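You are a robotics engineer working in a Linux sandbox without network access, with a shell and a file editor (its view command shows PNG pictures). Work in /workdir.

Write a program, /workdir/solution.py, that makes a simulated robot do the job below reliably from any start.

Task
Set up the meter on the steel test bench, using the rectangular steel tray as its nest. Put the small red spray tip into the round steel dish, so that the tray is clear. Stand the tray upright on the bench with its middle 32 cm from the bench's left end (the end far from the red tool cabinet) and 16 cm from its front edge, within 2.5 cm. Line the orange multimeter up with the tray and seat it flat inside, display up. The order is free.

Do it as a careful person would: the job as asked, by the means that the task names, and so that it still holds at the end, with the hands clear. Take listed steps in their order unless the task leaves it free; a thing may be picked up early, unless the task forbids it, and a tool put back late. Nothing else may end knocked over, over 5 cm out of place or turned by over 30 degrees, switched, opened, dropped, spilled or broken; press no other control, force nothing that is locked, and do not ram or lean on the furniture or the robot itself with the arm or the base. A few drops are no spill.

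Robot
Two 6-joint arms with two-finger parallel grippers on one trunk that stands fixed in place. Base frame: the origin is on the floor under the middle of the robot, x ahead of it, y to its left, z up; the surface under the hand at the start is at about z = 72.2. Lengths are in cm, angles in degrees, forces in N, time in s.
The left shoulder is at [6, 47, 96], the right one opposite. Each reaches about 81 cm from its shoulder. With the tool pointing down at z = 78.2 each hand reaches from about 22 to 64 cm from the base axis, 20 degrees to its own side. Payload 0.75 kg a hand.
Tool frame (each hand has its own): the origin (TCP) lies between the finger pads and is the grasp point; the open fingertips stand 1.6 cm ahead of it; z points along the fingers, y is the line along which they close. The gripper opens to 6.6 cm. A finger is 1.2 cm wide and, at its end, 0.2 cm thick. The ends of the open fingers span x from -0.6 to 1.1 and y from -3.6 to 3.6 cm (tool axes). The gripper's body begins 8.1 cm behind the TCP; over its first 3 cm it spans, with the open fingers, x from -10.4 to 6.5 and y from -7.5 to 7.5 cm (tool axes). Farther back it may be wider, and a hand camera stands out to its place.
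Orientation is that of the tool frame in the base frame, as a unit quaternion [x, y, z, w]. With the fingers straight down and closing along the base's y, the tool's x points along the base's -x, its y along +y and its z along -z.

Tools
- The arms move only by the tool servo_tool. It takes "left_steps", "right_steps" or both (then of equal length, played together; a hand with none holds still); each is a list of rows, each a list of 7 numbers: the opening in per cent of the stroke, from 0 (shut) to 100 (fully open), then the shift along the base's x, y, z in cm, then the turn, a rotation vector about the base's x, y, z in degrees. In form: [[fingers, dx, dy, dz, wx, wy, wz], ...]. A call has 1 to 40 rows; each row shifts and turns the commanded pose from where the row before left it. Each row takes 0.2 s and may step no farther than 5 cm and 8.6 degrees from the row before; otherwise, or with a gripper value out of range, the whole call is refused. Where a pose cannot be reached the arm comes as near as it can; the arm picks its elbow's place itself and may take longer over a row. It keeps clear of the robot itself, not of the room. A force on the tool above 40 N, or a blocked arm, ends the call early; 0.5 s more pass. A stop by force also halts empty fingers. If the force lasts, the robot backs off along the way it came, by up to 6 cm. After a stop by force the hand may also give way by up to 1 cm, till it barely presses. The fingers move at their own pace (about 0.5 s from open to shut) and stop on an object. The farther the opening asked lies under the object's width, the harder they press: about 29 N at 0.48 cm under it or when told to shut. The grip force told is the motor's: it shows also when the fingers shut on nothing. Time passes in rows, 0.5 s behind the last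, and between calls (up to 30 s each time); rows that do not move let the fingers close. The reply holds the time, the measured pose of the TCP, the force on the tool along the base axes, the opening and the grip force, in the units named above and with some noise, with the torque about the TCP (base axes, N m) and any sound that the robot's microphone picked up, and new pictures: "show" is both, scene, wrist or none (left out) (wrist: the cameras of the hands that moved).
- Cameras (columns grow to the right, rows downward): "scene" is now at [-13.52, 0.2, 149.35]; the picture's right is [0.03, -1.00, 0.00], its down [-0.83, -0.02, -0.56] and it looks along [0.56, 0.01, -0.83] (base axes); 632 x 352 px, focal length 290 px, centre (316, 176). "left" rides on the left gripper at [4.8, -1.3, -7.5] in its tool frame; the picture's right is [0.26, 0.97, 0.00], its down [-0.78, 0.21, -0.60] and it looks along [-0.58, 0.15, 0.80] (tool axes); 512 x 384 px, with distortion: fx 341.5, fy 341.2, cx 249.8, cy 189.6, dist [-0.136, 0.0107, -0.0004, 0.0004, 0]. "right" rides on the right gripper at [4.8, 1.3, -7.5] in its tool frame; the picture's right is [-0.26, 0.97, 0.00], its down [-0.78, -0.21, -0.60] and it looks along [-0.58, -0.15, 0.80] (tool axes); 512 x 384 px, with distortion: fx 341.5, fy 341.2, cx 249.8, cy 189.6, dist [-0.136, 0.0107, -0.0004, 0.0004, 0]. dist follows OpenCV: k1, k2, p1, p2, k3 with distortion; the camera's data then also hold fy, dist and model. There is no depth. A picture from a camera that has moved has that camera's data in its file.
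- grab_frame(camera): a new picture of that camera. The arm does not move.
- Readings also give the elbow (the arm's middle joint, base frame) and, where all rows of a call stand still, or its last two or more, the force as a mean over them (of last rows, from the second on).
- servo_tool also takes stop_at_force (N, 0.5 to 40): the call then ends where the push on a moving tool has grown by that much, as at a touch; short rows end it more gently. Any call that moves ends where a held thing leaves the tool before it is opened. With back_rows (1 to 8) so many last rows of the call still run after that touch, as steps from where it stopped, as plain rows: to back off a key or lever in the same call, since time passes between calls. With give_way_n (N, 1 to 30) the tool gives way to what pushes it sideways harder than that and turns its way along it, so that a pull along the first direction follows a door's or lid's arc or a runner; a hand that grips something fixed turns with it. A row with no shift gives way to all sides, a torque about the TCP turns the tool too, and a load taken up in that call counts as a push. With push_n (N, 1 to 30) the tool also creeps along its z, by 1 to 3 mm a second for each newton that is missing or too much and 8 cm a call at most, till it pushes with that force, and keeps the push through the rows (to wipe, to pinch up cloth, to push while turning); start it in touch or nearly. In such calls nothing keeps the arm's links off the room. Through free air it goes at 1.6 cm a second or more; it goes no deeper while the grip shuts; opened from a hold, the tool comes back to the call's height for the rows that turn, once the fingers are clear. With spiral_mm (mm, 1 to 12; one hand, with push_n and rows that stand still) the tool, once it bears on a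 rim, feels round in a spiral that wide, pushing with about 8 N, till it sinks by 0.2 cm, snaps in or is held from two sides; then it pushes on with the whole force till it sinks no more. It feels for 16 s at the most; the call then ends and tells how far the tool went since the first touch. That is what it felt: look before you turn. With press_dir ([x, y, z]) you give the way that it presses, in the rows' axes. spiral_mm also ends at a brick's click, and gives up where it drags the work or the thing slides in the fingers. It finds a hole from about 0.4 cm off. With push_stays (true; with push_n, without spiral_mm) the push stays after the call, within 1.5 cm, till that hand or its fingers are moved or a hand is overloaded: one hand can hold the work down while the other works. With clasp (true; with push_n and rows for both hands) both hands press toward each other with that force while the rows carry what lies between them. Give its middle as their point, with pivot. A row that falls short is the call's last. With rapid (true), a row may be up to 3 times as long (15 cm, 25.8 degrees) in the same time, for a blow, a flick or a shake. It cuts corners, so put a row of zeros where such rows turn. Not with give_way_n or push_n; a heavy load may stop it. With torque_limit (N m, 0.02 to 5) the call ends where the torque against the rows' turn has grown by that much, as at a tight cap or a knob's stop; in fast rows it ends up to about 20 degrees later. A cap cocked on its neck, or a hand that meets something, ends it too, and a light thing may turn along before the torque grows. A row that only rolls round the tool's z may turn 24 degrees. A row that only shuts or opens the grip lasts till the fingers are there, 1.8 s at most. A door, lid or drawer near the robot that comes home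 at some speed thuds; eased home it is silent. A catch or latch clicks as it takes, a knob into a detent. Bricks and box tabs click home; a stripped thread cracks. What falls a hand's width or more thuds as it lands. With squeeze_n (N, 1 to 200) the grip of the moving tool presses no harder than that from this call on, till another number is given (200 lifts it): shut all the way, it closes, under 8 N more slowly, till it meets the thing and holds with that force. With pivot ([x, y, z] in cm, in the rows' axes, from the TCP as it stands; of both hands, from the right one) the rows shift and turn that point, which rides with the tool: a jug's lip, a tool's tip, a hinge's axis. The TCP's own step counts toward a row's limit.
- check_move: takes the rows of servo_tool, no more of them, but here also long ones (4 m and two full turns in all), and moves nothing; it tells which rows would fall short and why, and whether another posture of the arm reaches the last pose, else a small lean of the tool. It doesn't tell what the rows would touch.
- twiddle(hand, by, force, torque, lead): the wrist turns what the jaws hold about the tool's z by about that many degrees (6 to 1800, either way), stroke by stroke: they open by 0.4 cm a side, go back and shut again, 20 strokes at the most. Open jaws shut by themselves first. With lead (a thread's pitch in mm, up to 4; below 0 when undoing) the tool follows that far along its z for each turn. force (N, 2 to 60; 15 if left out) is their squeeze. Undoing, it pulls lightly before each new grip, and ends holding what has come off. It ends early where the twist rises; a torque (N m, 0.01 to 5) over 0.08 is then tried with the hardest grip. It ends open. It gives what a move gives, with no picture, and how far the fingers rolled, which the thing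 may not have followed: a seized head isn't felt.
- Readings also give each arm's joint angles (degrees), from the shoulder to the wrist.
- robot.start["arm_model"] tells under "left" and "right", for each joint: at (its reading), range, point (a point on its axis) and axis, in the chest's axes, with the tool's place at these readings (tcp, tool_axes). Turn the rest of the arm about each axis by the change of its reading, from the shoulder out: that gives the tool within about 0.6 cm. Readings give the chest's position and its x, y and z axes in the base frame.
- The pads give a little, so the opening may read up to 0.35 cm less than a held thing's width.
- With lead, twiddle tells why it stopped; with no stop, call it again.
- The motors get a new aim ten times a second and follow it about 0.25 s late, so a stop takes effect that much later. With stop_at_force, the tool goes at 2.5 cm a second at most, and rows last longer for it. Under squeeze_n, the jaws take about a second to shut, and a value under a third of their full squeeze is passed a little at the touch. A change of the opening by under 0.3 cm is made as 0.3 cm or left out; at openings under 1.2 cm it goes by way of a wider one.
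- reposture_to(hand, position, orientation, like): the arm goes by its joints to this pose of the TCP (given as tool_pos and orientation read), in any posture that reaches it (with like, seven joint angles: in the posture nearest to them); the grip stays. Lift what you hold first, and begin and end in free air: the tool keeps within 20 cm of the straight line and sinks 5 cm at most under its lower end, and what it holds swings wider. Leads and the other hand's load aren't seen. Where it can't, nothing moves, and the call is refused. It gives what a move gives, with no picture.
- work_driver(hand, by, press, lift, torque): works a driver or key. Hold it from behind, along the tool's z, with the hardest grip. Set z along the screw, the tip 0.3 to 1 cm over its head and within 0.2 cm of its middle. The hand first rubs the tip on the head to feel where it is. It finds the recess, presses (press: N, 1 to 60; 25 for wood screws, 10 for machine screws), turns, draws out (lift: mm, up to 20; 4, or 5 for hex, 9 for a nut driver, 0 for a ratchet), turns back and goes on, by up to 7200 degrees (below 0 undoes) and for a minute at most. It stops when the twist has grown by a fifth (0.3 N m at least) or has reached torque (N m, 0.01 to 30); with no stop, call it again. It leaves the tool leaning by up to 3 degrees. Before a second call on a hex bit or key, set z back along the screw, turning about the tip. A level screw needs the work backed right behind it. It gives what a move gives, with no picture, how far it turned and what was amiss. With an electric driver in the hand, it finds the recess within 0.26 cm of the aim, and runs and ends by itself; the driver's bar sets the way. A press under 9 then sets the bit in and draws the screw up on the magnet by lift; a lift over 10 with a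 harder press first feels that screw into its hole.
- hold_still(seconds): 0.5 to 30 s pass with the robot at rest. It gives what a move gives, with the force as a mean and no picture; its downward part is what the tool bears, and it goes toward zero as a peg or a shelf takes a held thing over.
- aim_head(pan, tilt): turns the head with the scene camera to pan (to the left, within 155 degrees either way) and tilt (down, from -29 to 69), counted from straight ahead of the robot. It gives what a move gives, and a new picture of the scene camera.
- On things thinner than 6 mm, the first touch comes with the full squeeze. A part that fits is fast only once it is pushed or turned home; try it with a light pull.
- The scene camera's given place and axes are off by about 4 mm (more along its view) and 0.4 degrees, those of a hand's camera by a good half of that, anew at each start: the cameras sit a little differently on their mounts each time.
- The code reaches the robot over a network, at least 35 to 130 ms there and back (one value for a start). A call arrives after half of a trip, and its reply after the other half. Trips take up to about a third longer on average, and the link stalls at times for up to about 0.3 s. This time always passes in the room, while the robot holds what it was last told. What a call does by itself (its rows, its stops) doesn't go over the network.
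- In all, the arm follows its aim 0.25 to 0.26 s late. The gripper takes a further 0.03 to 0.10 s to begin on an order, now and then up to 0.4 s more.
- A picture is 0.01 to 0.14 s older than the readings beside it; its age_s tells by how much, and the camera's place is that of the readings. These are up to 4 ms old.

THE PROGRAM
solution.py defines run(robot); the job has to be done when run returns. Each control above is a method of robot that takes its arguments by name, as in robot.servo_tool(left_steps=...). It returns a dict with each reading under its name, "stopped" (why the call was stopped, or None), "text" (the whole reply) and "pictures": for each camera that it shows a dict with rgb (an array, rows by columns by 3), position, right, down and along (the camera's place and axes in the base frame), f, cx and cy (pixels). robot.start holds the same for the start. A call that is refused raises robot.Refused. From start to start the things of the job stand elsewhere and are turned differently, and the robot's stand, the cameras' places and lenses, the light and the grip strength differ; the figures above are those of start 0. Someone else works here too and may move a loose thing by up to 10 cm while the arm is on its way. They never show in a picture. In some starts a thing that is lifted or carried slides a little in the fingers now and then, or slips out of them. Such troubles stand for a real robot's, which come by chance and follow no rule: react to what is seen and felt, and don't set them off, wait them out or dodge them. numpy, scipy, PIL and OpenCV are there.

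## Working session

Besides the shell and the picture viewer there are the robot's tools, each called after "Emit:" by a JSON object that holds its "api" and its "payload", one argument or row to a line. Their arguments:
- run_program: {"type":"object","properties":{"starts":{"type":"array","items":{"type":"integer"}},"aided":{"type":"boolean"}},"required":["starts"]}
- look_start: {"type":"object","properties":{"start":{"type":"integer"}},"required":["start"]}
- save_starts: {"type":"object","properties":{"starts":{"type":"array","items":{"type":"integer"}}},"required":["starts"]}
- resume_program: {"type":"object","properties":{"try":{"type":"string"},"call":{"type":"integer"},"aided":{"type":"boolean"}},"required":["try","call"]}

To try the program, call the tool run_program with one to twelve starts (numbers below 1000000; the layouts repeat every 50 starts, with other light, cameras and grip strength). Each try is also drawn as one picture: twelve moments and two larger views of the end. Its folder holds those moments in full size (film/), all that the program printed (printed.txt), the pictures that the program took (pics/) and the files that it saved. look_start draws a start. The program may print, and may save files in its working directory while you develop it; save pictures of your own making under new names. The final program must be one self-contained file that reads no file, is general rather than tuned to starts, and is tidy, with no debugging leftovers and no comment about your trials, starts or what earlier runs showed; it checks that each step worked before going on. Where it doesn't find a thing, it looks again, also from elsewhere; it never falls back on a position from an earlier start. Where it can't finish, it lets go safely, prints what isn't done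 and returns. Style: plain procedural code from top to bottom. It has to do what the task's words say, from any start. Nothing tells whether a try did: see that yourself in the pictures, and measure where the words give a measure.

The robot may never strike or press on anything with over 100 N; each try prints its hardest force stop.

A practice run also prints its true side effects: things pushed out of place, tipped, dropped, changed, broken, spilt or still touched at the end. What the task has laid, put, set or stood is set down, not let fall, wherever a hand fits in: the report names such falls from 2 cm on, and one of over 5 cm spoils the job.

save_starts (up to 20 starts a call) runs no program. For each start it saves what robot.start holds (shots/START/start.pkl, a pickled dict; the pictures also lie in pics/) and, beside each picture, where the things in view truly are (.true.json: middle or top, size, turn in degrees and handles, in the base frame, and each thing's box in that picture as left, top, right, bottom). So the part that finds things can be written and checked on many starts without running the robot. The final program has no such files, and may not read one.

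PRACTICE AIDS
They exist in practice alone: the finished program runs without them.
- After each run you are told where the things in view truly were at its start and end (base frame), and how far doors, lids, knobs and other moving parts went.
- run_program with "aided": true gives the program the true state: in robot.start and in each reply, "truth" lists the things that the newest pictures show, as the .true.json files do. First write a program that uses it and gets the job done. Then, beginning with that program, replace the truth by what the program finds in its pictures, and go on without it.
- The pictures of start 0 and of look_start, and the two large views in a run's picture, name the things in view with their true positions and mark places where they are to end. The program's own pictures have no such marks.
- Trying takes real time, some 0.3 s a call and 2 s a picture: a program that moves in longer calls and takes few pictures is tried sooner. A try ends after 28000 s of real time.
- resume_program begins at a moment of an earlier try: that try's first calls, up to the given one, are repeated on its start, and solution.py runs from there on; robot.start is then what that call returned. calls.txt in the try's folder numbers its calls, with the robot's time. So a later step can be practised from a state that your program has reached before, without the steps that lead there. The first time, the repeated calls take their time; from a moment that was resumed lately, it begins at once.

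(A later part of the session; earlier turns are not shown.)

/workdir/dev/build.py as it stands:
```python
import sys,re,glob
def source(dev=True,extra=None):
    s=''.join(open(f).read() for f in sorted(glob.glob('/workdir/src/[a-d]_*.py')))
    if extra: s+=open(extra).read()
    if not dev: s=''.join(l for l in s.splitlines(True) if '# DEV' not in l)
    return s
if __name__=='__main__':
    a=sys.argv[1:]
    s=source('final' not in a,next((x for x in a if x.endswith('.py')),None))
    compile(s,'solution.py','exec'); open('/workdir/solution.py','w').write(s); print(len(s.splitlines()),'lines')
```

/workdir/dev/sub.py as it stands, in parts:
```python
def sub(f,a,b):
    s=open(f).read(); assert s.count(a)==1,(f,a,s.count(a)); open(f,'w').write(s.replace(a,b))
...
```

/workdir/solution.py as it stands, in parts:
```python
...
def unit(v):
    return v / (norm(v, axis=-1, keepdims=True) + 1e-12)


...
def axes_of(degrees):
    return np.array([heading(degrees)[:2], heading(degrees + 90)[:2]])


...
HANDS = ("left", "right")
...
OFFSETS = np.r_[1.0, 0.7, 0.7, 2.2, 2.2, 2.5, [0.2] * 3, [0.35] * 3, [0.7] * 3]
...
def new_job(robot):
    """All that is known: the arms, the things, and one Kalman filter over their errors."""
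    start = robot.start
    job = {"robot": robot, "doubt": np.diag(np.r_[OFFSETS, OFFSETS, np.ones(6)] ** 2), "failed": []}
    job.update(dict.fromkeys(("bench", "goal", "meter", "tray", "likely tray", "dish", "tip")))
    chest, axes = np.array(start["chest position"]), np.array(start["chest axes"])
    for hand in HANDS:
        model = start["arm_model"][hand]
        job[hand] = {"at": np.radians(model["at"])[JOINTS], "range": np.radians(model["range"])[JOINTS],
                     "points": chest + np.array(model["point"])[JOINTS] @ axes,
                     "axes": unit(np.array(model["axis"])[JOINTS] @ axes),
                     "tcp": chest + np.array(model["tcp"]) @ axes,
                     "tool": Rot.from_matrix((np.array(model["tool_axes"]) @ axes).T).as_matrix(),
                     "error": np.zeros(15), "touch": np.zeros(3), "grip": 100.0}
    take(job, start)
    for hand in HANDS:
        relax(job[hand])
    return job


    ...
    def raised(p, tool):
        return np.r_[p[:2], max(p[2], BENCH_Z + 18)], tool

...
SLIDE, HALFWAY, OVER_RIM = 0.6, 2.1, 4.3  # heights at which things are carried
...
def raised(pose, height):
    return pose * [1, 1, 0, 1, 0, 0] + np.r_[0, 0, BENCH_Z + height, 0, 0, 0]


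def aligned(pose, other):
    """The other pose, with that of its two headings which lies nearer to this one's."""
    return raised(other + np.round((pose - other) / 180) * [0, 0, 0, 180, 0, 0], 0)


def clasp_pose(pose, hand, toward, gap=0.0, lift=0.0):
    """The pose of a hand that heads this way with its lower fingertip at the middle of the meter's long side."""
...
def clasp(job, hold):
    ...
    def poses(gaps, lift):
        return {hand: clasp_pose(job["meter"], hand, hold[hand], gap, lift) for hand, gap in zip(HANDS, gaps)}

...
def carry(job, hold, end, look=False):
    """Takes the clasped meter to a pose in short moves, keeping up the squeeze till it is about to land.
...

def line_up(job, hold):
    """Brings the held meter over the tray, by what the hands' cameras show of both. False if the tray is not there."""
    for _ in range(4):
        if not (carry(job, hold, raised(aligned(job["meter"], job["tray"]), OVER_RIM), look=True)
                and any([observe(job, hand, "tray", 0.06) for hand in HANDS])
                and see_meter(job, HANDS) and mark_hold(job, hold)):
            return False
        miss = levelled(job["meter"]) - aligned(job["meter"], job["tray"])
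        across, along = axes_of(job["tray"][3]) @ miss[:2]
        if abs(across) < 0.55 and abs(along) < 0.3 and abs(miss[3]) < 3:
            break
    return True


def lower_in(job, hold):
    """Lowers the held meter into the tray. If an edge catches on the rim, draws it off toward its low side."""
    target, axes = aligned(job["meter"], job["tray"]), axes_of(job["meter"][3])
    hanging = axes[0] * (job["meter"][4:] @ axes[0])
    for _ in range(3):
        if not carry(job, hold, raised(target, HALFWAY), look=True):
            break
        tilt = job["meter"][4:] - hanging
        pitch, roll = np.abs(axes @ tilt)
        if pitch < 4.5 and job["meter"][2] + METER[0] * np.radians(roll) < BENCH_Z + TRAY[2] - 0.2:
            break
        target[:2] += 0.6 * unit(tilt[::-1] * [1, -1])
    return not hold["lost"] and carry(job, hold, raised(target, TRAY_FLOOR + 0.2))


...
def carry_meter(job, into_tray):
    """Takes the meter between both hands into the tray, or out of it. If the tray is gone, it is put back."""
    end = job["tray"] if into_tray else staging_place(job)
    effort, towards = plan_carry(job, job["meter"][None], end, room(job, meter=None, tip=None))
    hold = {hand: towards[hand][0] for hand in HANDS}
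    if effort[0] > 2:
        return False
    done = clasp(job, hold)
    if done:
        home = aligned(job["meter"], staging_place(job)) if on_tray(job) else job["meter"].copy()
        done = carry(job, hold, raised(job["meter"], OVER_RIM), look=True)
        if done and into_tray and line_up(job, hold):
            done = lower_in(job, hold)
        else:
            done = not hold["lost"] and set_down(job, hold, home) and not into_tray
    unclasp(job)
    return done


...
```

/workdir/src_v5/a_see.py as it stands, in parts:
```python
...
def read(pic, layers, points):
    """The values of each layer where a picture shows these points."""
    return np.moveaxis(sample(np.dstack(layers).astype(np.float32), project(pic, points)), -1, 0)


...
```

View /workdir/runs/032_start29/film.png

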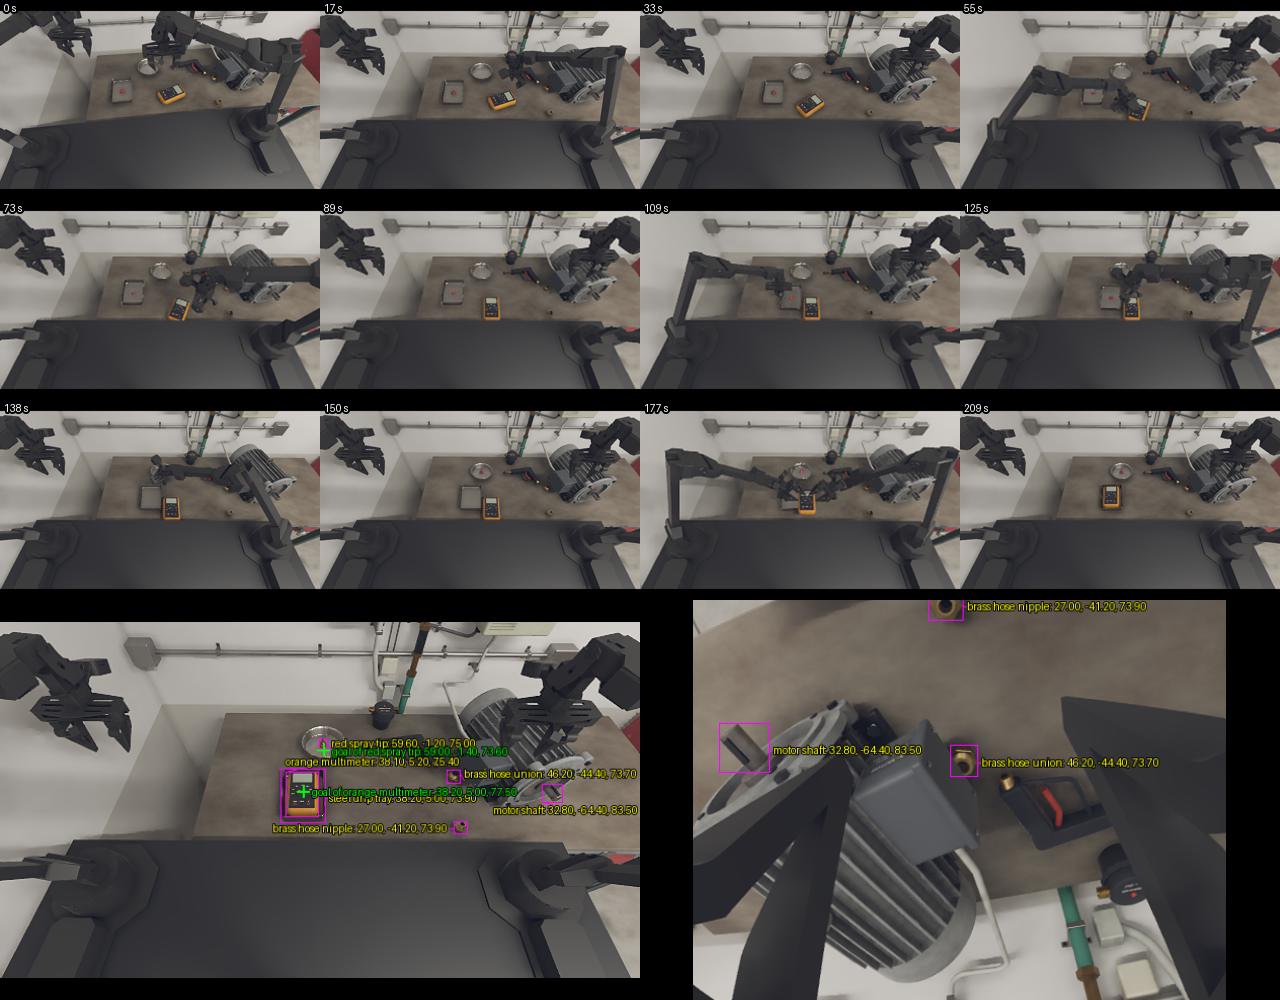

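```bash
cd /workdir; ls runs | tail -20; cat dev/rep.sh; cat dev/z15.py; grep -n "hold\|carry \|see_meter\|== \|line_up\|lower_in" runs/031_start74/dev.txt | cut -c1-230 | sed -n 1,140p
```

```text
030_start17
030_start22
030_start26
030_start5
030_start7
031_start51
031_start58
031_start60
031_start61
031_start64
031_start65
031_start66
031_start69
031_start70
031_start71
031_start73
031_start74
032_start25
032_start27
032_start29
#!/bin/bash
# compact report of the steps of runs
for d in "$@"; do echo "=== $d"; grep -E "^==|^   push|^   effort|plan_t|carry_meter|Stop|Not done" runs/$d/dev.txt | sed -E 's/np.float64//g; s/, 72.2//g; s/, -?0.0, -?0.0//g; s/goal \[[^]]*\]//; s/^   plan_tip.*/   tip/; s/^   plan_tray/   tray/; s/(carry_meter [^{]*).*/\1/; s/(push [a-z]* \[[^]]*\]).*/\1/; s/ dish \[[^]]*\]//; s/ tip\([^)]*\)//; s/(effort [0-9.]* [0-9.]*).*/\1/' | awk '/^== t/{printf "\n%s", substr($0,6); next}{printf " %s",$0}' | tr -s ' ' | cut -c1-260; echo; done
from x1 import *
for d in sys.argv[1:]:
    log=pickle.load(open('runs/%s/log.pkl'%d,'rb')); print(d)
    for k,e in enumerate(log[2:],2):
        J=e['job']; r=e['reply']; on=norm(J['left']['push'])+norm(J['right']['push'])>0
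        if on:
            J['reply']=r
            print(k,*['%s F%s q%s ld%s %s'%(h[0],np.round(r[h+'_force']).astype(int),np.degrees(J[h]['q'][:3]).round(),(np.degrees(inverse(J[h],*J[h]['command'],J[h]['q'])-J[h]['q'])-SAG*forward(J[h],J[h]['q'])[2][2]).round(1)[:3],(J[h]['p']+J[h]['R']@FINGERTIP[h]).round(1)) for h in HANDS],'w%.2f'%between_fingertips(J)[1],dev_truth(J).split('meter')[-1],(r.get('stopped') or '')[8:30])
5:== t 4.6 [] goal [41.8, 4.2, 72.2, 90.0, 0.0, 0.0] meter [37.7, -10.2, 72.2, 87.8, -0.0, -0.0] tray [41.7, 13.0, 72.2, 90.9, 0.0, -0.0] dish [62.5, 3.4, 72.2, -1.0, 0.0, -0.0] tip [41.7, 13.2] tip(42.0 13.5 74.0 -90 0) tray(42.0
15:== done True
20:== t 35.6 [] goal [41.8, 4.2, 72.2, 90.0, 0.0, 0.0] meter [33.3, -10.0, 72.2, 87.8, -0.0, 0.0] tray [41.7, 13.0, 72.2, 90.9, 0.0, -0.0] dish [62.7, 3.7, 72.2, -2.8, -0.0, -0.0] tip [41.7, 13.2] tip(42.0 13.5 74.0 -90 0) tray(42
30:== done True
35:== t 64.8 [] goal [41.8, 4.2, 72.2, 90.0, 0.0, 0.0] meter [32.1, -9.9, 72.2, 90.1, 0.0, 0.0] tray [41.7, 13.0, 72.2, 90.9, 0.0, -0.0] dish [62.8, 3.6, 72.2, -3.3, 0.0, 0.0] tip [41.7, 13.2] tip(42.0 13.5 74.0 -90 0) tray(42.0 1
47:== done True
57:== t 100.6 [] goal [41.8, 4.2, 72.2, 90.0, 0.0, 0.0] meter [32.1, -9.9, 72.2, 90.1, 0.0, 0.0] tray [41.6, 4.1, 72.2, 90.1, 0.0, 0.0] dish [62.8, 3.6, 72.2, -2.6, -0.0, 0.0] tip [41.8, 4.3] tip(42.0 4.6 74.0 -90 0) tray(42.0 4.6
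83:== done True
88:== t 130.2 [] goal [41.8, 4.2, 72.2, 90.0, 0.0, 0.0] meter [32.1, -9.9, 72.2, 90.1, 0.0, 0.0] tray [41.6, 4.1, 72.2, 90.1, 0.0, 0.0] dish [62.6, 3.9, 72.2, 20.5, 0.0, 0.0] tip [62.8, 5.2] tip(62.0 5.5 75.0 -48 0) tray(42.0 4.6 
103:   hold [   0.3     0.      3.13 -177.14    0.      0.  ] width 9.99 [32.2  -9.88 72.2  90.3   0.    0.  ] tip(62.0 5.5 75.0 -48 0) tray(42.0 4.6 73.9 -90 0) meter(32.6 -9.5 75.0 92 0)
105:   carry [ 0.09 -0.18  0.05 -0.13  0.    0.  ] width 9.99 tip(62.0 5.5 75.0 -48 0) tray(42.0 4.6 73.9 -90 0) meter(32.7 -9.6 79.0 92 11)
106:   see_meter [32.   -9.62 76.21 92.42  5.75  8.76] 0.5307692307692308 1.0 [0.09 0.11 0.1  0.49 0.41 0.48]
107:   see_meter [31.97 -9.65 76.27 92.38  6.04  9.1 ] 0.5230769230769231 0.9558823529411765 [0.11 0.12 0.11 0.44 0.58 0.61]
108:   hold [   0.12   -0.12    3.49 -179.32    0.      0.  ] width 9.99 [31.98 -9.62 76.24 92.35  5.92  8.91] tip(62.0 5.5 75.0 -48 0) tray(42.0 4.6 73.9 -90 0) meter(32.7 -9.6 79.0 92 11)
110:   carry [ 0.14  0.13 -0.05 -1.62  0.    0.  ] width 10.01 tip(62.0 5.5 75.0 -48 0) tray(42.2 5.5 73.9 -90 0) meter(35.1 -6.0 79.0 90 10)
112:   carry [ 0.01  0.24  0.04 -1.03  0.    0.  ] width 10.02 tip(62.0 5.5 75.0 -48 0) tray(43.2 9.0 73.9 -90 0) meter(37.3 -2.3 79.1 90 10)
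114:   carry [-0.    0.19  0.08 -1.34  0.    0.  ] width 10.00 tip(62.0 5.5 75.0 -48 0) tray(44.1 12.6 73.9 -89 0) meter(39.6 1.2 79.2 89 11)
116:   carry [0.19 0.19 0.15 0.34 0.   0.  ] width 10.02 tip(62.0 5.5 75.0 -48 0) tray(44.6 16.0 73.9 -83 0) meter(42.0 4.7 79.3 90 11)
117:   see_meter [41.52  4.84 76.83 91.25  2.78  7.98] 0.5076923076923077 0.7424242424242424 [0.14 0.14 0.15 0.65 0.66 0.77]
118:   see_meter [41.35  3.82 77.   88.44 -2.17  8.6 ] 0.5461538461538461 0.676056338028169 [0.12 0.13 0.14 0.52 0.61 0.73]
119:   hold [   0.09   -0.03    3.37 -179.1     0.      0.  ] width 10.02 [41.49  4.37 76.8  89.72  0.32  8.22] tip(62.0 5.5 75.0 -48 0) tray(44.6 16.0 73.9 -83 0) meter(42.0 4.7 79.3 90 11)
123:   carry [0.16 0.04 0.03 0.59 0.   0.  ] width 9.99 tip(62.0 5.5 75.0 -48 0) tray(44.6 16.2 73.9 -83 0) meter(41.8 4.8 79.1 91 10)
125:   carry [ 0.13 -0.23  0.04  2.08  0.    0.  ] width 9.99 tip(62.0 5.5 75.0 -48 0) tray(44.6 16.2 73.9 -83 0) meter(39.5 1.1 79.1 93 13)
127:   carry [ 0.28 -0.19  0.14 -0.08  0.    0.  ] width 10.01 tip(62.0 5.5 75.0 -48 0) tray(44.6 16.2 73.9 -83 0) meter(37.3 -2.5 79.2 90 13)
129:   carry [ 0.21 -0.17  0.09 -0.62  0.    0.  ] width 10.02 tip(62.0 5.5 75.0 -48 0) tray(44.6 16.2 73.9 -83 0) meter(34.9 -6.1 79.2 90 13)
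131:   carry [ 0.13 -0.12  0.    1.45  0.    0.  ] width 10.05 tip(62.0 5.5 75.0 -48 0) tray(44.6 16.2 73.9 -83 0) meter(32.4 -9.6 79.1 92 13)
133:   carry [-0.02 -0.13  0.06  0.34  0.    0.  ] width 10.02 tip(62.0 5.5 75.0 -48 0) tray(44.6 16.2 73.9 -83 0) meter(32.3 -9.6 76.9 90 13)
135:   carry [-0.08  0.05 -0.11 -0.01  0.    0.  ] width 10.02 tip(62.0 5.5 75.0 -48 0) tray(44.6 16.2 73.9 -83 0) meter(32.3 -9.5 75.0 91 0)
138:== done False
143:== t 183.8 [] goal [41.8, 4.2, 72.2, 90.0, 0.0, 0.0] meter [32.1, -9.8, 72.2, 89.7, -0.0, 0.0] tray [44.3, 15.8, 72.2, 98.4, -0.0, -0.0] dish [62.2, 3.9, 72.2, 35.2, -0.0, 0.0] tip [62.8, 5.1] tip(62.0 5.5 75.0 -48 0) tray(44.
155:== done True
160:== t 209.5 [] goal [41.8, 4.2, 72.2, 90.0, 0.0, 0.0] meter [32.1, -9.8, 72.2, 89.7, -0.0, 0.0] tray [41.4, 3.9, 72.2, 87.6, -0.0, -0.0] dish [62.1, 3.9, 72.2, 24.9, -0.0, 0.0] tip [62.8, 5.2] tip(62.0 5.5 75.0 -48 0) tray(41.9
175:   hold [   0.15   -0.07    3.05 -178.15    0.      0.  ] width 9.98 [32.15 -9.84 72.2  89.98 -0.    0.  ] tip(62.0 5.5 75.0 -48 0) tray(41.9 4.5 73.9 -90 0) meter(32.5 -9.5 75.0 91 0)
177:   carry [ 0.12 -0.25  0.03  1.41  0.    0.  ] width 10.00 tip(62.0 5.5 75.0 -48 0) tray(41.9 4.5 73.9 -90 0) meter(32.6 -9.7 78.8 92 13)
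178:   see_meter [31.71 -9.8  76.12 92.17  4.07 12.05] 0.5461538461538461 0.9859154929577465 [0.08 0.11 0.11 0.46 0.42 0.44]
179:   see_meter [31.67 -9.86 76.18 92.09  4.21 12.42] 0.5538461538461539 0.9166666666666666 [0.09 0.11 0.1  0.44 0.51 0.57]
180:   hold [   0.07   -0.12    3.52 -178.83    0.      0.  ] width 10.00 [31.69 -9.82 76.14 92.07  4.17 12.21] tip(62.0 5.5 75.0 -48 0) tray(41.9 4.5 73.9 -90 0) meter(32.6 -9.7 78.8 92 13)
182:   carry [0.18 0.08 0.06 0.39 0.   0.  ] width 9.96 tip(62.0 5.5 75.0 -48 0) tray(42.1 5.4 73.9 -89 0) meter(35.0 -6.2 79.0 91 13)
184:   carry [ 0.12  0.1   0.05 -0.43  0.    0.  ] width 9.97 tip(62.0 5.5 75.0 -48 0) tray(42.8 8.7 73.9 -90 0) meter(37.2 -2.7 79.1 90 13)
186:   carry [ 0.07  0.05 -0.01  0.37  0.    0.  ] width 9.97 tip(62.0 5.5 75.0 -48 0) tray(43.6 12.0 73.9 -90 0) meter(39.4 0.7 79.1 90 14)
188:   carry [-0.05 -0.03  0.08  0.31  0.    0.  ] width 9.96 tip(62.0 5.5 75.0 -48 0) tray(44.5 15.4 73.9 -90 0) meter(41.5 4.1 79.2 88 15)
189:   see_meter [40.65  3.78 76.62 88.18  0.24 14.01] 0.5307692307692308 0.855072463768116 [0.09 0.17 0.13 0.44 0.71 0.5 ]
190:   see_meter [40.14  4.94 76.19 91.64  6.27 20.46] 0.5461538461538461 0.704225352112676 [0.17 0.18 0.21 0.71 0.85 0.87]
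191:   hold [   0.15   -0.48    3.73 -180.14    0.      0.  ] width 9.96 [40.41  4.33 76.51 89.19  2.61 16.48] tip(62.0 5.5 75.0 -48 0) tray(44.5 15.4 73.9 -90 0) meter(41.5 4.1 79.2 88 15)
195:   carry [ 0.12 -0.16 -0.09 -0.09  0.    0.  ] width 9.94 tip(62.0 5.5 75.0 -48 0) tray(44.4 15.7 73.9 -90 0) meter(40.8 4.1 79.3 88 16)
197:   carry [ 0.32 -0.35  0.02  0.4   0.    0.  ] width 9.98 tip(62.0 5.5 75.0 -48 0) tray(44.4 15.7 73.9 -90 0) meter(39.0 0.4 79.4 89 17)
199:   carry [ 0.17 -0.16  0.18  3.17  0.    0.  ] width 9.96 tip(62.0 5.5 75.0 -48 0) tray(44.4 15.7 73.9 -90 0) meter(36.8 -3.0 79.6 91 16)
201:   carry [ 0.19 -0.24  0.13  2.66  0.    0.  ] width 9.97 tip(62.0 5.5 75.0 -48 0) tray(44.4 15.7 73.9 -90 0) meter(34.7 -6.6 79.5 91 16)
203:   carry [ 0.11 -0.17  0.18  2.84  0.    0.  ] width 10.00 tip(62.0 5.5 75.0 -48 0) tray(44.4 15.7 73.9 -90 0) meter(32.5 -10.0 79.6 91 16)
205:   carry [0.06 0.05 0.15 2.2  0.   0.  ] width 9.99 tip(62.0 5.5 75.0 -48 0) tray(44.4 15.7 73.9 -90 0) meter(32.4 -9.8 77.3 91 17)
207:   carry [-0.14  0.05 -0.21  0.71  0.    0.  ] width 10.03 tip(62.0 5.5 75.0 -48 0) tray(44.4 15.7 73.9 -90 0) meter(32.4 -9.8 75.3 90 2)
210:== done False
215:== t 263.3 [] goal [41.8, 4.2, 72.2, 90.0, 0.0, 0.0] meter [32.0, -10.1, 72.2, 89.6, -0.0, 0.0] tray [44.1, 15.3, 72.2, 90.2, 0.0, 0.0] dish [62.2, 3.8, 72.2, 35.5, -0.0, 0.0] tip [62.8, 5.2] tip(62.0 5.5 75.0 -48 0) tray(44.4
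227:== done True
232:== t 288.6 [] goal [41.8, 4.2, 72.2, 90.0, 0.0, 0.0] meter [32.0, -10.1, 72.2, 89.6, -0.0, 0.0] tray [41.6, 4.0, 72.2, 90.0, 0.0, -0.0] dish [62.8, 3.9, 72.2, 21.3, -0.0, -0.0] tip [62.8, 5.2] tip(62.0 5.5 75.0 -48 0) tray(42.
247:   hold [   0.18   -0.02    3.04 -178.28    0.      0.  ] width 10.06 [ 32.08 -10.18  72.2   89.8   -0.     0.  ] tip(62.0 5.5 75.0 -48 0) tray(42.1 4.5 73.9 -90 0) meter(32.4 -9.7 75.0 90 0)
249:   carry [ 0.16 -0.27  0.1  -0.91  0.    0.  ] width 10.06 tip(62.0 5.5 75.0 -48 0) tray(42.1 4.5 73.9 -90 0) meter(32.6 -10.0 79.0 89 11)
250:   see_meter [ 31.82 -10.08  76.24  89.43   5.35  10.06] 0.5153846153846153 0.9850746268656716 [0.11 0.12 0.12 0.53 0.46 0.53]
251:   see_meter [ 31.91 -10.38  76.42  88.62   4.15   8.96] 0.5538461538461539 0.7916666666666666 [0.11 0.2  0.13 0.55 1.13 0.91]
252:   hold [   0.04   -0.05    3.42 -178.59    0.      0.  ] width 10.06 [ 31.85 -10.14  76.29  89.21   5.27   9.86] tip(62.0 5.5 75.0 -48 0) tray(42.1 4.5 73.9 -90 0) meter(32.6 -10.0 79.0 89 11)
254:   carry [ 0.1   0.08 -0.02 -0.14  0.    0.  ] width 10.06 tip(62.0 5.5 75.0 -48 0) tray(42.1 4.9 73.9 -90 0) meter(35.0 -6.4 79.0 90 11)
256:   carry [0.01 0.06 0.06 0.63 0.   0.  ] width 10.03 tip(62.0 5.5 75.0 -48 0) tray(42.9 8.7 73.9 -90 0) meter(37.2 -2.8 79.1 90 12)
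258:   carry [ 0.02  0.16  0.07 -0.39  0.    0.  ] width 10.05 tip(62.0 5.5 75.0 -48 0) tray(43.5 12.4 73.9 -89 0) meter(39.5 0.9 79.2 90 13)
260:   carry [ 0.08  0.15  0.02 -1.64  0.    0.  ] width 10.05 tip(62.0 5.5 75.0 -48 0) tray(44.2 15.9 73.9 -85 0) meter(41.8 4.5 79.2 89 13)
261:   see_meter [41.27  5.1  76.94 91.36  6.06  8.87] 0.5307692307692308 0.6231884057971014 [0.16 0.14 0.17 0.62 0.59 0.82]
262:   see_meter [41.03  3.25 77.08 86.47 -2.48  9.29] 0.5461538461538461 0.6197183098591549 [0.13 0.14 0.14 0.52 0.62 0.71]
264:   carry [ 0.03  0.11  0.04 -0.33  0.    0.  ] width 10.05 tip(62.0 5.5 75.0 -48 0) tray(44.2 16.0 73.9 -84 0) meter(41.9 4.6 79.2 89 13)
266:   carry [ 0.24 -0.26  0.01  3.46  0.    0.  ] width 10.02 tip(62.0 5.5 75.0 -48 0) tray(44.2 16.0 73.9 -84 0) meter(39.7 0.8 79.2 93 14)
268:   carry [ 0.19 -0.34  0.05  0.97  0.    0.  ] width 10.05 tip(62.0 5.5 75.0 -48 0) tray(44.2 16.0 73.9 -84 0) meter(37.3 -2.9 79.2 90 15)
270:   carry [ 0.15 -0.19  0.12  2.66  0.    0.  ] width 10.08 tip(62.0 5.5 75.0 -48 0) tray(44.2 16.0 73.9 -84 0) meter(34.8 -6.3 79.3 92 15)
272:   carry [ 0.16 -0.13  0.08  3.84  0.    0.  ] width 10.06 tip(62.0 5.5 75.0 -48 0) tray(44.2 16.0 73.9 -84 0) meter(32.4 -9.9 79.3 94 15)
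274:   carry [-0.07  0.05  0.04 -0.56  0.    0.  ] width 10.06 tip(62.0 5.5 75.0 -48 0) tray(44.2 16.0 73.9 -84 0) meter(32.2 -9.7 77.0 89 14)
276:   carry [-0.12  0.1  -0.15  1.91  0.    0.  ] width 10.09 tip(62.0 5.5 75.0 -48 0) tray(44.2 16.0 73.9 -84 0) meter(32.2 -9.7 75.1 93 1)
279:== done False
284:== t 342.1 [] goal [41.8, 4.2, 72.2, 90.0, 0.0, 0.0] meter [32.0, -10.1, 72.2, 92.7, 0.0, 0.0] tray [43.8, 15.5, 72.2, 95.9, -0.0, 0.0] dish [62.1, 3.9, 72.2, 28.0, 0.0, 0.0] tip [62.8, 5.2] tip(62.0 5.5 75.0 -48 0) tray(44.2 
296:== done True
301:== t 366.0 [] goal [41.8, 4.2, 72.2, 90.0, 0.0, 0.0] meter [32.0, -10.1, 72.2, 92.7, 0.0, 0.0] tray [41.7, 4.0, 72.2, 89.3, 0.0, 0.0] dish [62.2, 4.0, 72.2, 23.3, -0.0, -0.0] tip [62.8, 5.2] tip(62.0 5.5 75.0 -48 0) tray(42.1 
316:   hold [   0.18    0.06    3.13 -179.78    0.      0.  ] width 9.99 [ 32.01 -10.1   72.2   92.74   0.     0.  ] tip(62.0 5.5 75.0 -48 0) tray(42.1 4.7 73.9 -90 0) meter(32.4 -9.5 75.1 92 1)
318:   carry [ 0.16 -0.2  -0.24 -1.98  0.    0.  ] width 9.99 tip(62.0 5.5 75.0 -48 0) tray(42.1 4.7 73.9 -90 0) meter(32.6 -9.8 78.8 90 8)
319:   see_meter [31.98 -9.97 76.08 89.48  3.31  6.76] 0.5153846153846153 1.0 [0.1  0.11 0.11 0.46 0.45 0.51]
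320:   see_meter [ 32.   -10.01  76.12  89.41   3.53   7.05] 0.5461538461538461 0.9436619718309859 [0.09 0.11 0.09 0.4  0.48 0.54]
321:   hold [  -0.01   -0.07    3.32 -178.44    0.      0.  ] width 9.99 [31.99 -9.98 76.1  89.42  3.43  6.9 ] tip(62.0 5.5 75.0 -48 0) tray(42.1 4.7 73.9 -90 0) meter(32.6 -9.8 78.8 90 8)
323:   carry [ 0.17  0.09  0.12 -0.79  0.    0.  ] width 10.05 tip(62.0 5.5 75.0 -48 0) tray(42.2 5.0 73.9 -91 0) meter(35.1 -6.2 79.0 89 8)
325:   carry [ 0.14 -0.03  0.15  1.42  0.    0.  ] width 10.05 tip(62.0 5.5 75.0 -48 0) tray(43.0 8.9 73.9 -88 0) meter(37.4 -2.7 79.1 92 9)
327:   carry [ 0.01  0.02  0.01 -0.03  0.    0.  ] width 10.03 tip(62.0 5.5 75.0 -48 0) tray(43.6 12.3 73.9 -88 0) meter(39.6 0.8 79.1 90 10)
329:   carry [0.03 0.09 0.08 2.6  0.   0.  ] width 10.02 tip(62.0 5.5 75.0 -48 0) tray(44.3 15.8 73.9 -86 0) meter(41.9 4.4 79.2 93 10)
330:   see_meter [41.27  3.91 76.58 92.56 -3.16  9.49] 0.5461538461538461 0.9154929577464789 [0.08 0.15 0.11 0.37 0.68 0.45]
331:   see_meter [40.93  4.95 75.71 95.82  0.08 15.49] 0.5461538461538461 0.6901408450704225 [0.23 0.28 0.29 0.95 1.55 1.04]
332:   hold [  -0.01   -0.4     3.72 -180.31    0.      0.  ] width 10.02 [41.1   4.22 76.24 93.79 -2.94 11.89] tip(62.0 5.5 75.0 -48 0) tray(44.3 15.8 73.9 -86 0) meter(41.9 4.4 79.2 93 10)
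336:   carry [ 0.12 -0.19 -0.06  0.13  0.    0.  ] width 10.04 tip(62.0 5.5 75.0 -48 0) tray(44.3 16.0 73.9 -86 0) meter(41.4 4.1 79.5 93 12)
338:   carry [ 0.11 -0.24  0.22  1.78  0.    0.  ] width 10.05 tip(62.0 5.5 75.0 -48 0) tray(44.3 16.0 73.9 -86 0) meter(39.2 0.4 79.6 94 14)
340:   carry [ 0.19 -0.14  0.08  2.78  0.    0.  ] width 10.05 tip(62.0 5.5 75.0 -48 0) tray(44.3 16.0 73.9 -86 0) meter(36.9 -3.0 79.5 94 13)
342:   carry [ 0.09 -0.21  0.19  2.98  0.    0.  ] width 10.05 tip(62.0 5.5 75.0 -48 0) tray(44.3 16.0 73.9 -86 0) meter(34.5 -6.6 79.6 94 13)
344:   carry [ 0.05 -0.13  0.04  2.88  0.    0.  ] width 10.09 tip(62.0 5.5 75.0 -48 0) tray(44.3 16.0 73.9 -86 0) meter(32.2 -10.1 79.5 93 13)
346:   carry [0.03 0.12 0.07 2.11 0.   0.  ] width 10.09 tip(62.0 5.5 75.0 -48 0) tray(44.3 16.0 73.9 -86 0) meter(32.2 -9.9 77.3 93 13)
348:   carry [-0.32 -0.02 -0.19  2.41  0.    0.  ] width 10.06 tip(62.0 5.5 75.0 -48 0) tray(44.3 16.0 73.9 -86 0) meter(31.9 -10.0 75.2 94 2)
351:== done False
356:== t 419.2 [] goal [41.8, 4.2, 72.2, 90.0, 0.0, 0.0] meter [31.6, -10.3, 72.2, 93.4, 0.0, -0.0] tray [43.9, 15.4, 72.2, 94.9, -0.0, 0.0] dish [62.1, 3.9, 72.2, 26.6, -0.0, 0.0] tip [62.8, 5.2] tip(62.0 5.5 75.0 -48 0) tray(44.
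368:== done True
373:== t 445.2 [] goal [41.8, 4.2, 72.2, 90.0, 0.0, 0.0] meter [31.6, -10.3, 72.2, 93.4, 0.0, -0.0] tray [41.7, 4.0, 72.2, 89.6, 0.0, -0.0] dish [62.3, 4.0, 72.2, 19.4, -0.0, 0.0] tip [62.8, 5.2] tip(62.0 5.5 75.0 -48 0) tray(42.1
388:   hold [   0.34   -0.16    3.29 -181.6     0.      0.  ] width 9.89 [ 31.66 -10.41  72.2   93.48   0.    -0.  ] tip(62.0 5.5 75.0 -48 0) tray(42.1 4.5 73.9 -90 0) meter(32.2 -10.1 75.2 90 2)
390:   carry [ 0.31 -0.17 -0.08 -1.    0.    0.  ] width 9.93 tip(62.0 5.5 75.0 -48 0) tray(42.1 4.5 73.9 -90 0) meter(32.7 -10.3 79.1 90 1)
391:   see_meter [ 32.37 -10.56  76.34  89.76   1.55  -0.3 ] 0.5615384615384615 1.0 [0.07 0.1  0.07 0.37 0.4  0.45]
392:   see_meter [ 32.38 -10.64  76.36  89.81   1.63   0.04] 0.5615384615384615 0.9315068493150684 [0.09 0.11 0.08 0.45 0.47 0.6 ]
393:   hold [  -0.06   -0.06    3.38 -178.87    0.      0.  ] width 9.93 [ 32.38 -10.59  76.34  89.75   1.61  -0.18] tip(62.0 5.5 75.0 -48 0) tray(42.1 4.5 73.9 -90 0) meter(32.7 -10.3 79.1 90 1)
395:   carry [ 0.25  0.05 -0.05 -0.18  0.    0.  ] width 9.89 tip(62.0 5.5 75.0 -48 0) tray(42.1 4.5 73.9 -90 0) meter(35.2 -6.6 79.0 90 1)
397:   carry [ 0.06 -0.03  0.03 -0.43  0.    0.  ] width 9.92 tip(62.0 5.5 75.0 -48 0) tray(42.1 4.5 73.9 -90 0) meter(37.4 -3.0 79.2 90 1)
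399:   carry [ 0.02  0.01  0.06 -0.31  0.    0.  ] width 9.94 tip(62.0 5.5 75.0 -48 0) tray(42.1 4.5 73.9 -90 0) meter(39.6 0.7 79.2 90 3)
401:   carry [ 0.03  0.06  0.19 -0.72  0.    0.  ] width 9.93 tip(62.0 5.5 75.0 -48 0) tray(42.1 4.5 73.9 -90 0) meter(42.0 4.4 79.4 90 1)
402:   see_meter [41.76  4.05 76.69 89.52  0.59  0.3 ] 0.5538461538461539 1.0 [0.07 0.09 0.07 0.36 0.4  0.46]
403:   see_meter [41.63  4.   76.67 89.43  0.75  0.88] 0.5692307692307692 1.0 [0.07 0.1  0.08 0.37 0.43 0.48]
404:   hold [  -0.06   -0.05    3.39 -179.43    0.      0.  ] width 9.93 [41.7   4.04 76.68 89.41  0.71  0.58] tip(62.0 5.5 75.0 -48 0) tray(42.1 4.5 73.9 -90 0) meter(42.0 4.4 79.4 90 1)
407:   see_meter [41.67  4.01 76.67 89.54  0.58  0.4 ] 0.5538461538461539 1.0 [0.07 0.09 0.07 0.36 0.41 0.46]
408:   see_meter [41.65  3.99 76.68 89.39  0.77  0.79] 0.5615384615384615 1.0 [0.08 0.1  0.08 0.37 0.43 0.5 ]
409:   hold [  -0.06   -0.05    3.39 -178.87    0.      0.  ] width 9.92 [41.66  4.01 76.68 89.42  0.69  0.6 ] tip(62.0 5.5 75.0 -48 0) tray(42.1 4.5 73.9 -90 0) meter(42.0 4.4 79.4 90 1)
410:   line_up -0.10 0.34 [-0.34 -0.1   4.48  0.05  0.    0.  ]
412:   carry [ 0.19 -0.12  0.23 -0.    0.    0.  ] width 9.91 tip(62.0 5.5 75.0 -48 0) tray(42.1 4.5 73.9 -90 0) meter(42.5 4.4 79.4 90 4)
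413:   see_meter [42.19  4.21 76.68 89.62  3.92  0.45] 0.5615384615384615 1.0 [0.07 0.1  0.08 0.39 0.4  0.44]
414:   see_meter [42.16  4.17 76.78 89.49  4.15  0.85] 0.5538461538461539 1.0 [0.08 0.1  0.08 0.36 0.46 0.51]
415:   hold [  -0.05   -0.08    3.4  -178.99    0.      0.  ] width 9.91 [42.17  4.21 76.73 89.5   4.08  0.64] tip(62.0 5.5 75.0 -48 0) tray(42.1 4.5 73.9 -90 0) meter(42.5 4.4 79.4 90 4)
418:   see_meter [42.19  4.2  76.7  89.62  3.91  0.48] 0.5538461538461539 1.0 [0.07 0.1  0.08 0.39 0.4  0.45]
419:   see_meter [42.15  4.17 76.78 89.47  4.17  0.84] 0.5538461538461539 1.0 [0.08 0.1  0.08 0.36 0.46 0.51]
420:   hold [  -0.05   -0.08    3.39 -179.05    0.      0.  ] width 9.90 [42.17  4.2  76.74 89.49  4.08  0.66] tip(62.0 5.5 75.0 -48 0) tray(42.1 4.5 73.9 -90 0) meter(42.5 4.4 79.4 90 4)
421:   line_up -0.09 -0.19 [ 0.18 -0.09  4.53  0.12  0.    0.  ]
423:   carry [ 0.41 -0.07  0.28 -0.84  0.    0.  ] width 9.90 tip(62.0 5.5 75.0 -48 0) tray(42.1 4.5 73.9 -90 0) meter(42.7 4.5 77.3 89 5)
424:   see_meter [42.44  4.23 74.55 88.84  4.52  0.62] 0.5461538461538461 0.9295774647887324 [0.08 0.14 0.11 0.41 0.57 0.49]
425:   see_meter [42.36  4.25 74.62 88.65  4.99  1.1 ] 0.5538461538461539 0.9444444444444444 [0.08 0.14 0.09 0.37 0.65 0.51]
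426:   hold [  -0.06   -0.07    3.38 -179.19    0.      0.  ] width 9.90 [42.39  4.26 74.6  88.67  4.82  0.89] tip(62.0 5.5 75.0 -48 0) tray(42.1 4.5 73.9 -90 0) meter(42.7 4.5 77.3 89 5)
427:   lower_in tilt [4.82 0.19] 2.3985249706061325
429:   carry [-0.03 -0.05 -0.13  0.54  0.    0.  ] width 9.88 tip(62.0 5.5 75.0 -48 0) tray(42.1 4.5 73.9 -90 0) meter(42.3 4.4 75.4 90 0)
432:== done True
439:   see_meter [42.28  4.24 72.84 90.68  1.78 -3.02] 1.0 0.9538461538461539 [0.15 0.18 0.19 0.44 1.48 0.98]
441:== t 504.2 [] goal [41.8, 4.2, 72.2, 90.0, 0.0, 0.0] meter [42.3, 4.2, 72.8, 90.7, 1.8, -3.0] tray [41.9, 4.1, 72.2, 89.5, 0.0, -0.0] dish [62.8, 3.9, 72.2, 20.8, -0.0, 0.0] tip [62.8, 5.2] tip(62.0 5.5 75.0 -48 0) tray(42.1 4
```

```bash
cd /workdir; cat > dev/h1.py <<'EOF'
import re,glob,sys,numpy as np
num=r'-?\d+\.?\d*(?:e[-+]\d+)?'
for d in sorted(glob.glob('runs/02[4-9]*')+glob.glob('runs/03[01]*')):
    try: L=open(d+'/dev.txt').read().split('\n')
    except: continue
    for i,l in enumerate(L):
        if 'carry_meter' in l:
            H=[]
            for m in L[i+1:]:
                if m.startswith('== done'): end=m; break
                if m.startswith('   hold'):
                    a=re.findall(r'\[([^\]]*)\]',m); H.append((np.array(a[0].split(),float),np.array(a[1].split(),float)))
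            if len(H)>=2:
                o0,m0=H[0]; o1,m1=H[1]; o2,m2=H[-1]
                print(d[5:].ljust(14),'at %5.1f %5.1f h%4d'%(m0[0],m0[1],m0[3]),'off0',o0[:3].round(2),'off1',o1[:3].round(2),'lift tilt %5.1f %5.1f z %.1f'%(m1[4],m1[5],m1[2]-72.2),'last %5.1f %5.1f'%(m2[4],m2[5]),end[8:])
EOF
python3 dev/h1.py
```

```text
025_start1     at  43.3  -8.1 h  92 off0 [ 0.4  -0.05  3.18] off1 [0.35 0.04 3.07] lift tilt   1.3   1.0 z 4.5 last   1.3   1.0 False
025_start12    at  29.3 -11.2 h 270 off0 [0.14 0.17 3.09] off1 [ 0.03 -0.36  3.01] lift tilt   5.9  -1.3 z 4.6 last   0.2   0.1 True
025_start17    at  30.0 -10.2 h 272 off0 [-0.08  0.16  3.06] off1 [-0.14 -0.4   2.88] lift tilt   8.4  -1.1 z 4.6 last   1.2   0.2 True
025_start5     at  35.2  -9.6 h 100 off0 [0.11 0.2  3.19] off1 [ 0.2 -0.8  3. ] lift tilt  11.0   2.4 z 4.9 last  -1.9   8.3 False
025_start5     at  35.8  -9.6 h 100 off0 [ 0.06 -0.02  3.16] off1 [ 0.06 -0.78  2.97] lift tilt  10.5   1.1 z 4.9 last  -1.2   0.3 True
025_start6     at  31.6 -10.1 h -91 off0 [-0.01  0.11  3.14] off1 [-0.01 -0.27  3.06] lift tilt   5.7  -0.9 z 4.6 last  -0.2   0.1 True
025_start9     at  33.8  -9.5 h 257 off0 [0.15 0.15 3.1 ] off1 [ 0.07 -0.08  3.1 ] lift tilt   1.4  -1.1 z 4.3 last   0.1  -0.1 True
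026_start1     at  38.8  -7.7 h  95 off0 [ 0.16 -0.02  3.24] off1 [0.22 0.13 3.16] lift tilt  -1.8   0.2 z 4.4 last   2.0   3.8 False
026_start18    at  35.3  -7.1 h 269 off0 [ 0.39 -0.28  3.35] off1 [0.09 0.23 3.46] lift tilt  -4.2  -0.1 z 4.4 last  -0.2  -0.1 True
026_start28    at  33.4 -11.7 h  91 off0 [0.08 0.17 3.08] off1 [-0.01 -0.3   2.97] lift tilt   5.5  -0.4 z 4.6 last   0.5   0.0 True
026_start3     at  28.6  -7.9 h 256 off0 [ 0.27 -0.06  3.02] off1 [0.11 0.05 2.92] lift tilt  -2.1   0.1 z 4.3 last  -0.9  -0.5 True
026_start4     at  30.1 -10.1 h 452 off0 [0.1  0.03 3.1 ] off1 [ 0.13 -0.04  2.99] lift tilt   2.3  -0.2 z 4.6 last   1.4  -0.2 True
026_start7     at  38.7  -3.9 h  84 off0 [0.24 0.12 3.28] off1 [0.19 0.17 3.21] lift tilt  -0.5  -0.5 z 4.4 last   4.8   0.5 False
030_start0     at  30.4  -7.9 h  87 off0 [0.05 0.22 3.07] off1 [-0.06 -0.4   3.01] lift tilt   5.1  -1.6 z 4.5 last   2.3  -1.9 True
030_start1     at  38.9  -7.9 h  90 off0 [0.42 0.04 3.13] off1 [ 0.2  -0.43  3.39] lift tilt  11.1   1.7 z 4.4 last  -2.4   5.2 True
030_start12    at  30.5 -10.6 h -85 off0 [ 0.3  -0.03  3.31] off1 [ 0.42 -1.01  3.56] lift tilt  12.3   0.0 z 4.2 last   3.2  -1.9 False
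030_start17    at  30.9 -10.8 h -89 off0 [0.07 0.15 3.03] off1 [-0.05 -0.51  2.83] lift tilt  11.2  -1.1 z 4.9 last   1.4  -0.5 True
030_start22    at  34.4  -4.2 h -84 off0 [0.06 0.2  3.05] off1 [ 0.18 -0.55  3.2 ] lift tilt  10.7  -0.3 z 4.1 last  10.0  -1.1 False
030_start26    at  29.8  -9.9 h  90 off0 [-0.12  0.33  3.03] off1 [-0.26 -0.34  2.97] lift tilt   7.8  -1.8 z 4.7 last  -0.8  -0.8 True
030_start5     at  31.1 -10.6 h  99 off0 [-0.15  0.35  3.05] off1 [-0.26  0.01  3.18] lift tilt   5.8  -3.1 z 4.7 last   2.5   0.3 True
030_start7     at  34.9  -3.9 h  78 off0 [0.02 0.1  3.16] off1 [0.09 0.18 3.09] lift tilt  -1.6  -0.4 z 4.4 last   3.0   0.8 True
031_start51    at  38.8  -8.5 h  95 off0 [0.06 0.11 3.16] off1 [-0.04  0.08  3.46] lift tilt   7.9   0.3 z 4.2 last   6.6   3.4 True
031_start58    at  29.2 -11.6 h  90 off0 [0.02 0.08 3.16] off1 [-0.   -0.04  3.14] lift tilt   4.4  -0.8 z 4.4 last  -3.9  -0.7 True
031_start60    at  30.9  -8.1 h -89 off0 [-0.17  0.19  3.16] off1 [-0.12  0.04  3.12] lift tilt   0.9  -0.7 z 4.2 last   0.7   0.4 True
031_start61    at  29.8 -10.8 h  90 off0 [0.02 0.13 3.06] off1 [0.   0.1  3.05] lift tilt  -0.4  -0.5 z 4.3 last   0.6  -0.5 True
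031_start64    at  29.3  -9.5 h -95 off0 [0.07 0.06 3.12] off1 [0.14 0.06 3.07] lift tilt  -1.6  -0.4 z 4.3 last   3.0  -0.1 True
031_start65    at  30.9  -9.5 h  87 off0 [ 0.38 -0.08  3.23] off1 [0.28 0.06 3.19] lift tilt   3.2  -0.5 z 4.5 last   1.6  -1.7 True
031_start66    at  31.9  -8.9 h  88 off0 [-0.05  0.17  3.12] off1 [-0.09  0.07  3.1 ] lift tilt   1.4  -0.5 z 4.3 last  -2.5   1.0 True
031_start69    at  31.0 -10.2 h -93 off0 [-0.06  0.16  3.13] off1 [-0.1  -0.07  3.14] lift tilt   4.2  -2.1 z 4.4 last   0.6  -1.3 True
031_start70    at  30.6  -9.5 h -88 off0 [0.02 0.21 3.05] off1 [-0.04 -0.02  3.29] lift tilt  10.8  -0.9 z 4.2 last   3.6   0.5 True
031_start71    at  30.8  -9.3 h  84 off0 [0.11 0.01 3.15] off1 [ 0.07 -0.03  3.15] lift tilt   7.9  -0.6 z 4.5 last  -3.3  -0.7 True
031_start73    at  30.2  -8.4 h -93 off0 [0.12 0.03 3.06] off1 [ 0.11 -0.27  3.35] lift tilt  10.7  -0.5 z 4.3 last   4.6  -0.6 True
031_start74    at  32.2  -9.9 h  90 off0 [0.3  0.   3.13] off1 [ 0.12 -0.12  3.49] lift tilt   5.9   8.9 z 4.0 last   0.3   8.2 False
031_start74    at  32.1  -9.8 h  89 off0 [ 0.15 -0.07  3.05] off1 [ 0.07 -0.12  3.52] lift tilt   4.2  12.2 z 3.9 last   2.6  16.5 False
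031_start74    at  32.1 -10.2 h  89 off0 [ 0.18 -0.02  3.04] off1 [ 0.04 -0.05  3.42] lift tilt   5.3   9.9 z 4.1 last   5.3   9.9 False
031_start74    at  32.0 -10.1 h  92 off0 [0.18 0.06 3.13] off1 [-0.01 -0.07  3.32] lift tilt   3.4   6.9 z 3.9 last  -2.9  11.9 False
031_start74    at  31.7 -10.4 h  93 off0 [ 0.34 -0.16  3.29] off1 [-0.06 -0.06  3.38] lift tilt   1.6  -0.2 z 4.1 last   4.8   0.9 True
```

```bash
cd /workdir; cat dev/sub.py; cat > /tmp/e1.py <<'EOF'
import sys; sys.path.insert(0,'dev')
from sub import *
sub(B,'''"doubt": np.diag(np.r_[OFFSETS, OFFSETS, np.ones(6)] ** 2), "failed": []}''','''"doubt": np.diag(np.r_[OFFSETS, OFFSETS, np.ones(6)] ** 2), "failed": [], "balance": np.zeros(6)}''')
sub(D,'''        return {hand: clasp_pose(job["meter"], hand, hold[hand], gap, lift) for hand, gap in zip(HANDS, gaps)}''',
'''        return {hand: clasp_pose(job["meter"] + job["balance"], hand, hold[hand], gap, lift) for hand, gap in zip(HANDS, gaps)}''')
sub(D,'''def line_up(job, hold):''','''def swing(pose):
    """That part of the meter's tilt which is about the line between the fingertips."""
    axis = axes_of(pose[3])[0]
    return axis * (pose[4:] @ axis)


def downhill(tilt):
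    return unit(tilt[::-1] * [1, -1])


def lift(job, hold):
    """Lifts the clasped meter above the tray's rim. False if it fails to, or if one end hangs low enough to
    catch the rim; the next clasp is then made nearer to that end."""
    if not carry(job, hold, raised(job["meter"], OVER_RIM), look=True):
        return False
    if norm(swing(job["meter"])) < 4:
        return True
    job["balance"][:2] += 0.3 * downhill(swing(job["meter"]))
    return False


def line_up(job, hold):''')
sub(D,'''    target, axes = aligned(job["meter"], job["tray"]), axes_of(job["meter"][3])
    hanging = axes[0] * (job["meter"][4:] @ axes[0])
''','''    target, axes, hanging = aligned(job["meter"], job["tray"]), axes_of(job["meter"][3]), swing(job["meter"])
''')
sub(D,'''0.6 * unit(tilt[::-1] * [1, -1])''','''0.6 * downhill(tilt)''')
sub(D,'''        done = carry(job, hold, raised(job["meter"], OVER_RIM), look=True)
        if done and into_tray and line_up(job, hold):''','''        if lift(job, hold) and into_tray and line_up(job, hold):''')
EOF
python3 /tmp/e1.py && python3 dev/build.py && grep -n "def poses(gaps, lift)" -A3 solution.py
```

```text
def sub(f,a,b):
    s=open(f).read(); assert s.count(a)==1,(f,a,s.count(a)); open(f,'w').write(s.replace(a,b))
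def func(f,name,new):
    import re
    s=open(f).read(); m=re.search(r'^def %s\(.*?(?=\n\n\n|\Z)'%name,s,re.S|re.M); assert m,name
    open(f,'w').write(s[:m.start()]+new.strip('\n')+s[m.end():] if new.strip() else s[:m.start()]+s[m.end():].lstrip('\n'))
A,B,C,D=['/workdir/src/%s.py'%n for n in ('a_see','b_arm','c_plan','d_job')]
1412 lines
1236:    def poses(gaps, lift):
1237-        return {hand: clasp_pose(job["meter"] + job["balance"], hand, hold[hand], gap, lift) for hand, gap in zip(HANDS, gaps)}
1238-
1239-    def go(gaps, lift, **options):
```

```bash
cd /workdir; sed -i 's/^def lift(job, hold)/def lift_meter(job, hold)/; s/if lift(job, hold) and/if lift_meter(job, hold) and/' src/d_job.py; python3 dev/build.py
```

```text
1412 lines
```

Emit:
{"api": "run_program", "payload": {
  "starts": [74],
  "aided": true
}}

```text
start 74: the program ran to its end; ended at 190 s after 71 calls; force stops 0; side effects: none; picture: runs/033_start74/film.png
truly, at the start (base frame, cm): red spray tip middle [42.0, 13.5, 74.0], turned -90.0 degrees; parts dish top [62.1, 3.9, 73.6], turned 77.0 degrees; steel drip tray middle [42.0, 13.5, 73.9], turned -90.0 degrees; the steel test bench top [47.0, 10.0, 72.2], turned -90.0 degrees; orange multimeter middle [37.9, -9.9, 75.0], turned 88.0 degrees; drip tray top [42.0, 13.5, 72.6], turned -90.0 degrees; steel parts dish middle [62.1, 3.9, 74.3], turned 77.0 degrees; brass hose nipple middle [32.0, -41.2, 73.9], turned -50.0 degrees
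truly, at the end (base frame, cm): red spray tip middle [63.2, 4.1, 75.0], turned -36.0 degrees; parts dish top [62.1, 3.9, 73.6], turned 77.0 degrees; steel drip tray middle [42.5, 4.4, 73.9], turned -90.0 degrees; the steel test bench top [47.0, 10.0, 72.2], turned -90.0 degrees; orange multimeter middle [42.5, 4.6, 75.4], turned 89.0 degrees; brass hose nipple middle [32.0, -41.2, 73.9], turned -50.0 degrees; motor shaft middle [37.8, -64.4, 83.5], turned to 0.0 degrees (shut 0.0, open 360.0); brass hose union middle [46.0, -47.8, 73.7], turned -110.0 degrees
truly, parts that move: motor shaft turns from 0 (shut) to 360 (open) degrees: 0 at the start, 0 to 0 on the way, 0 at the end
TTTFT Done.
```

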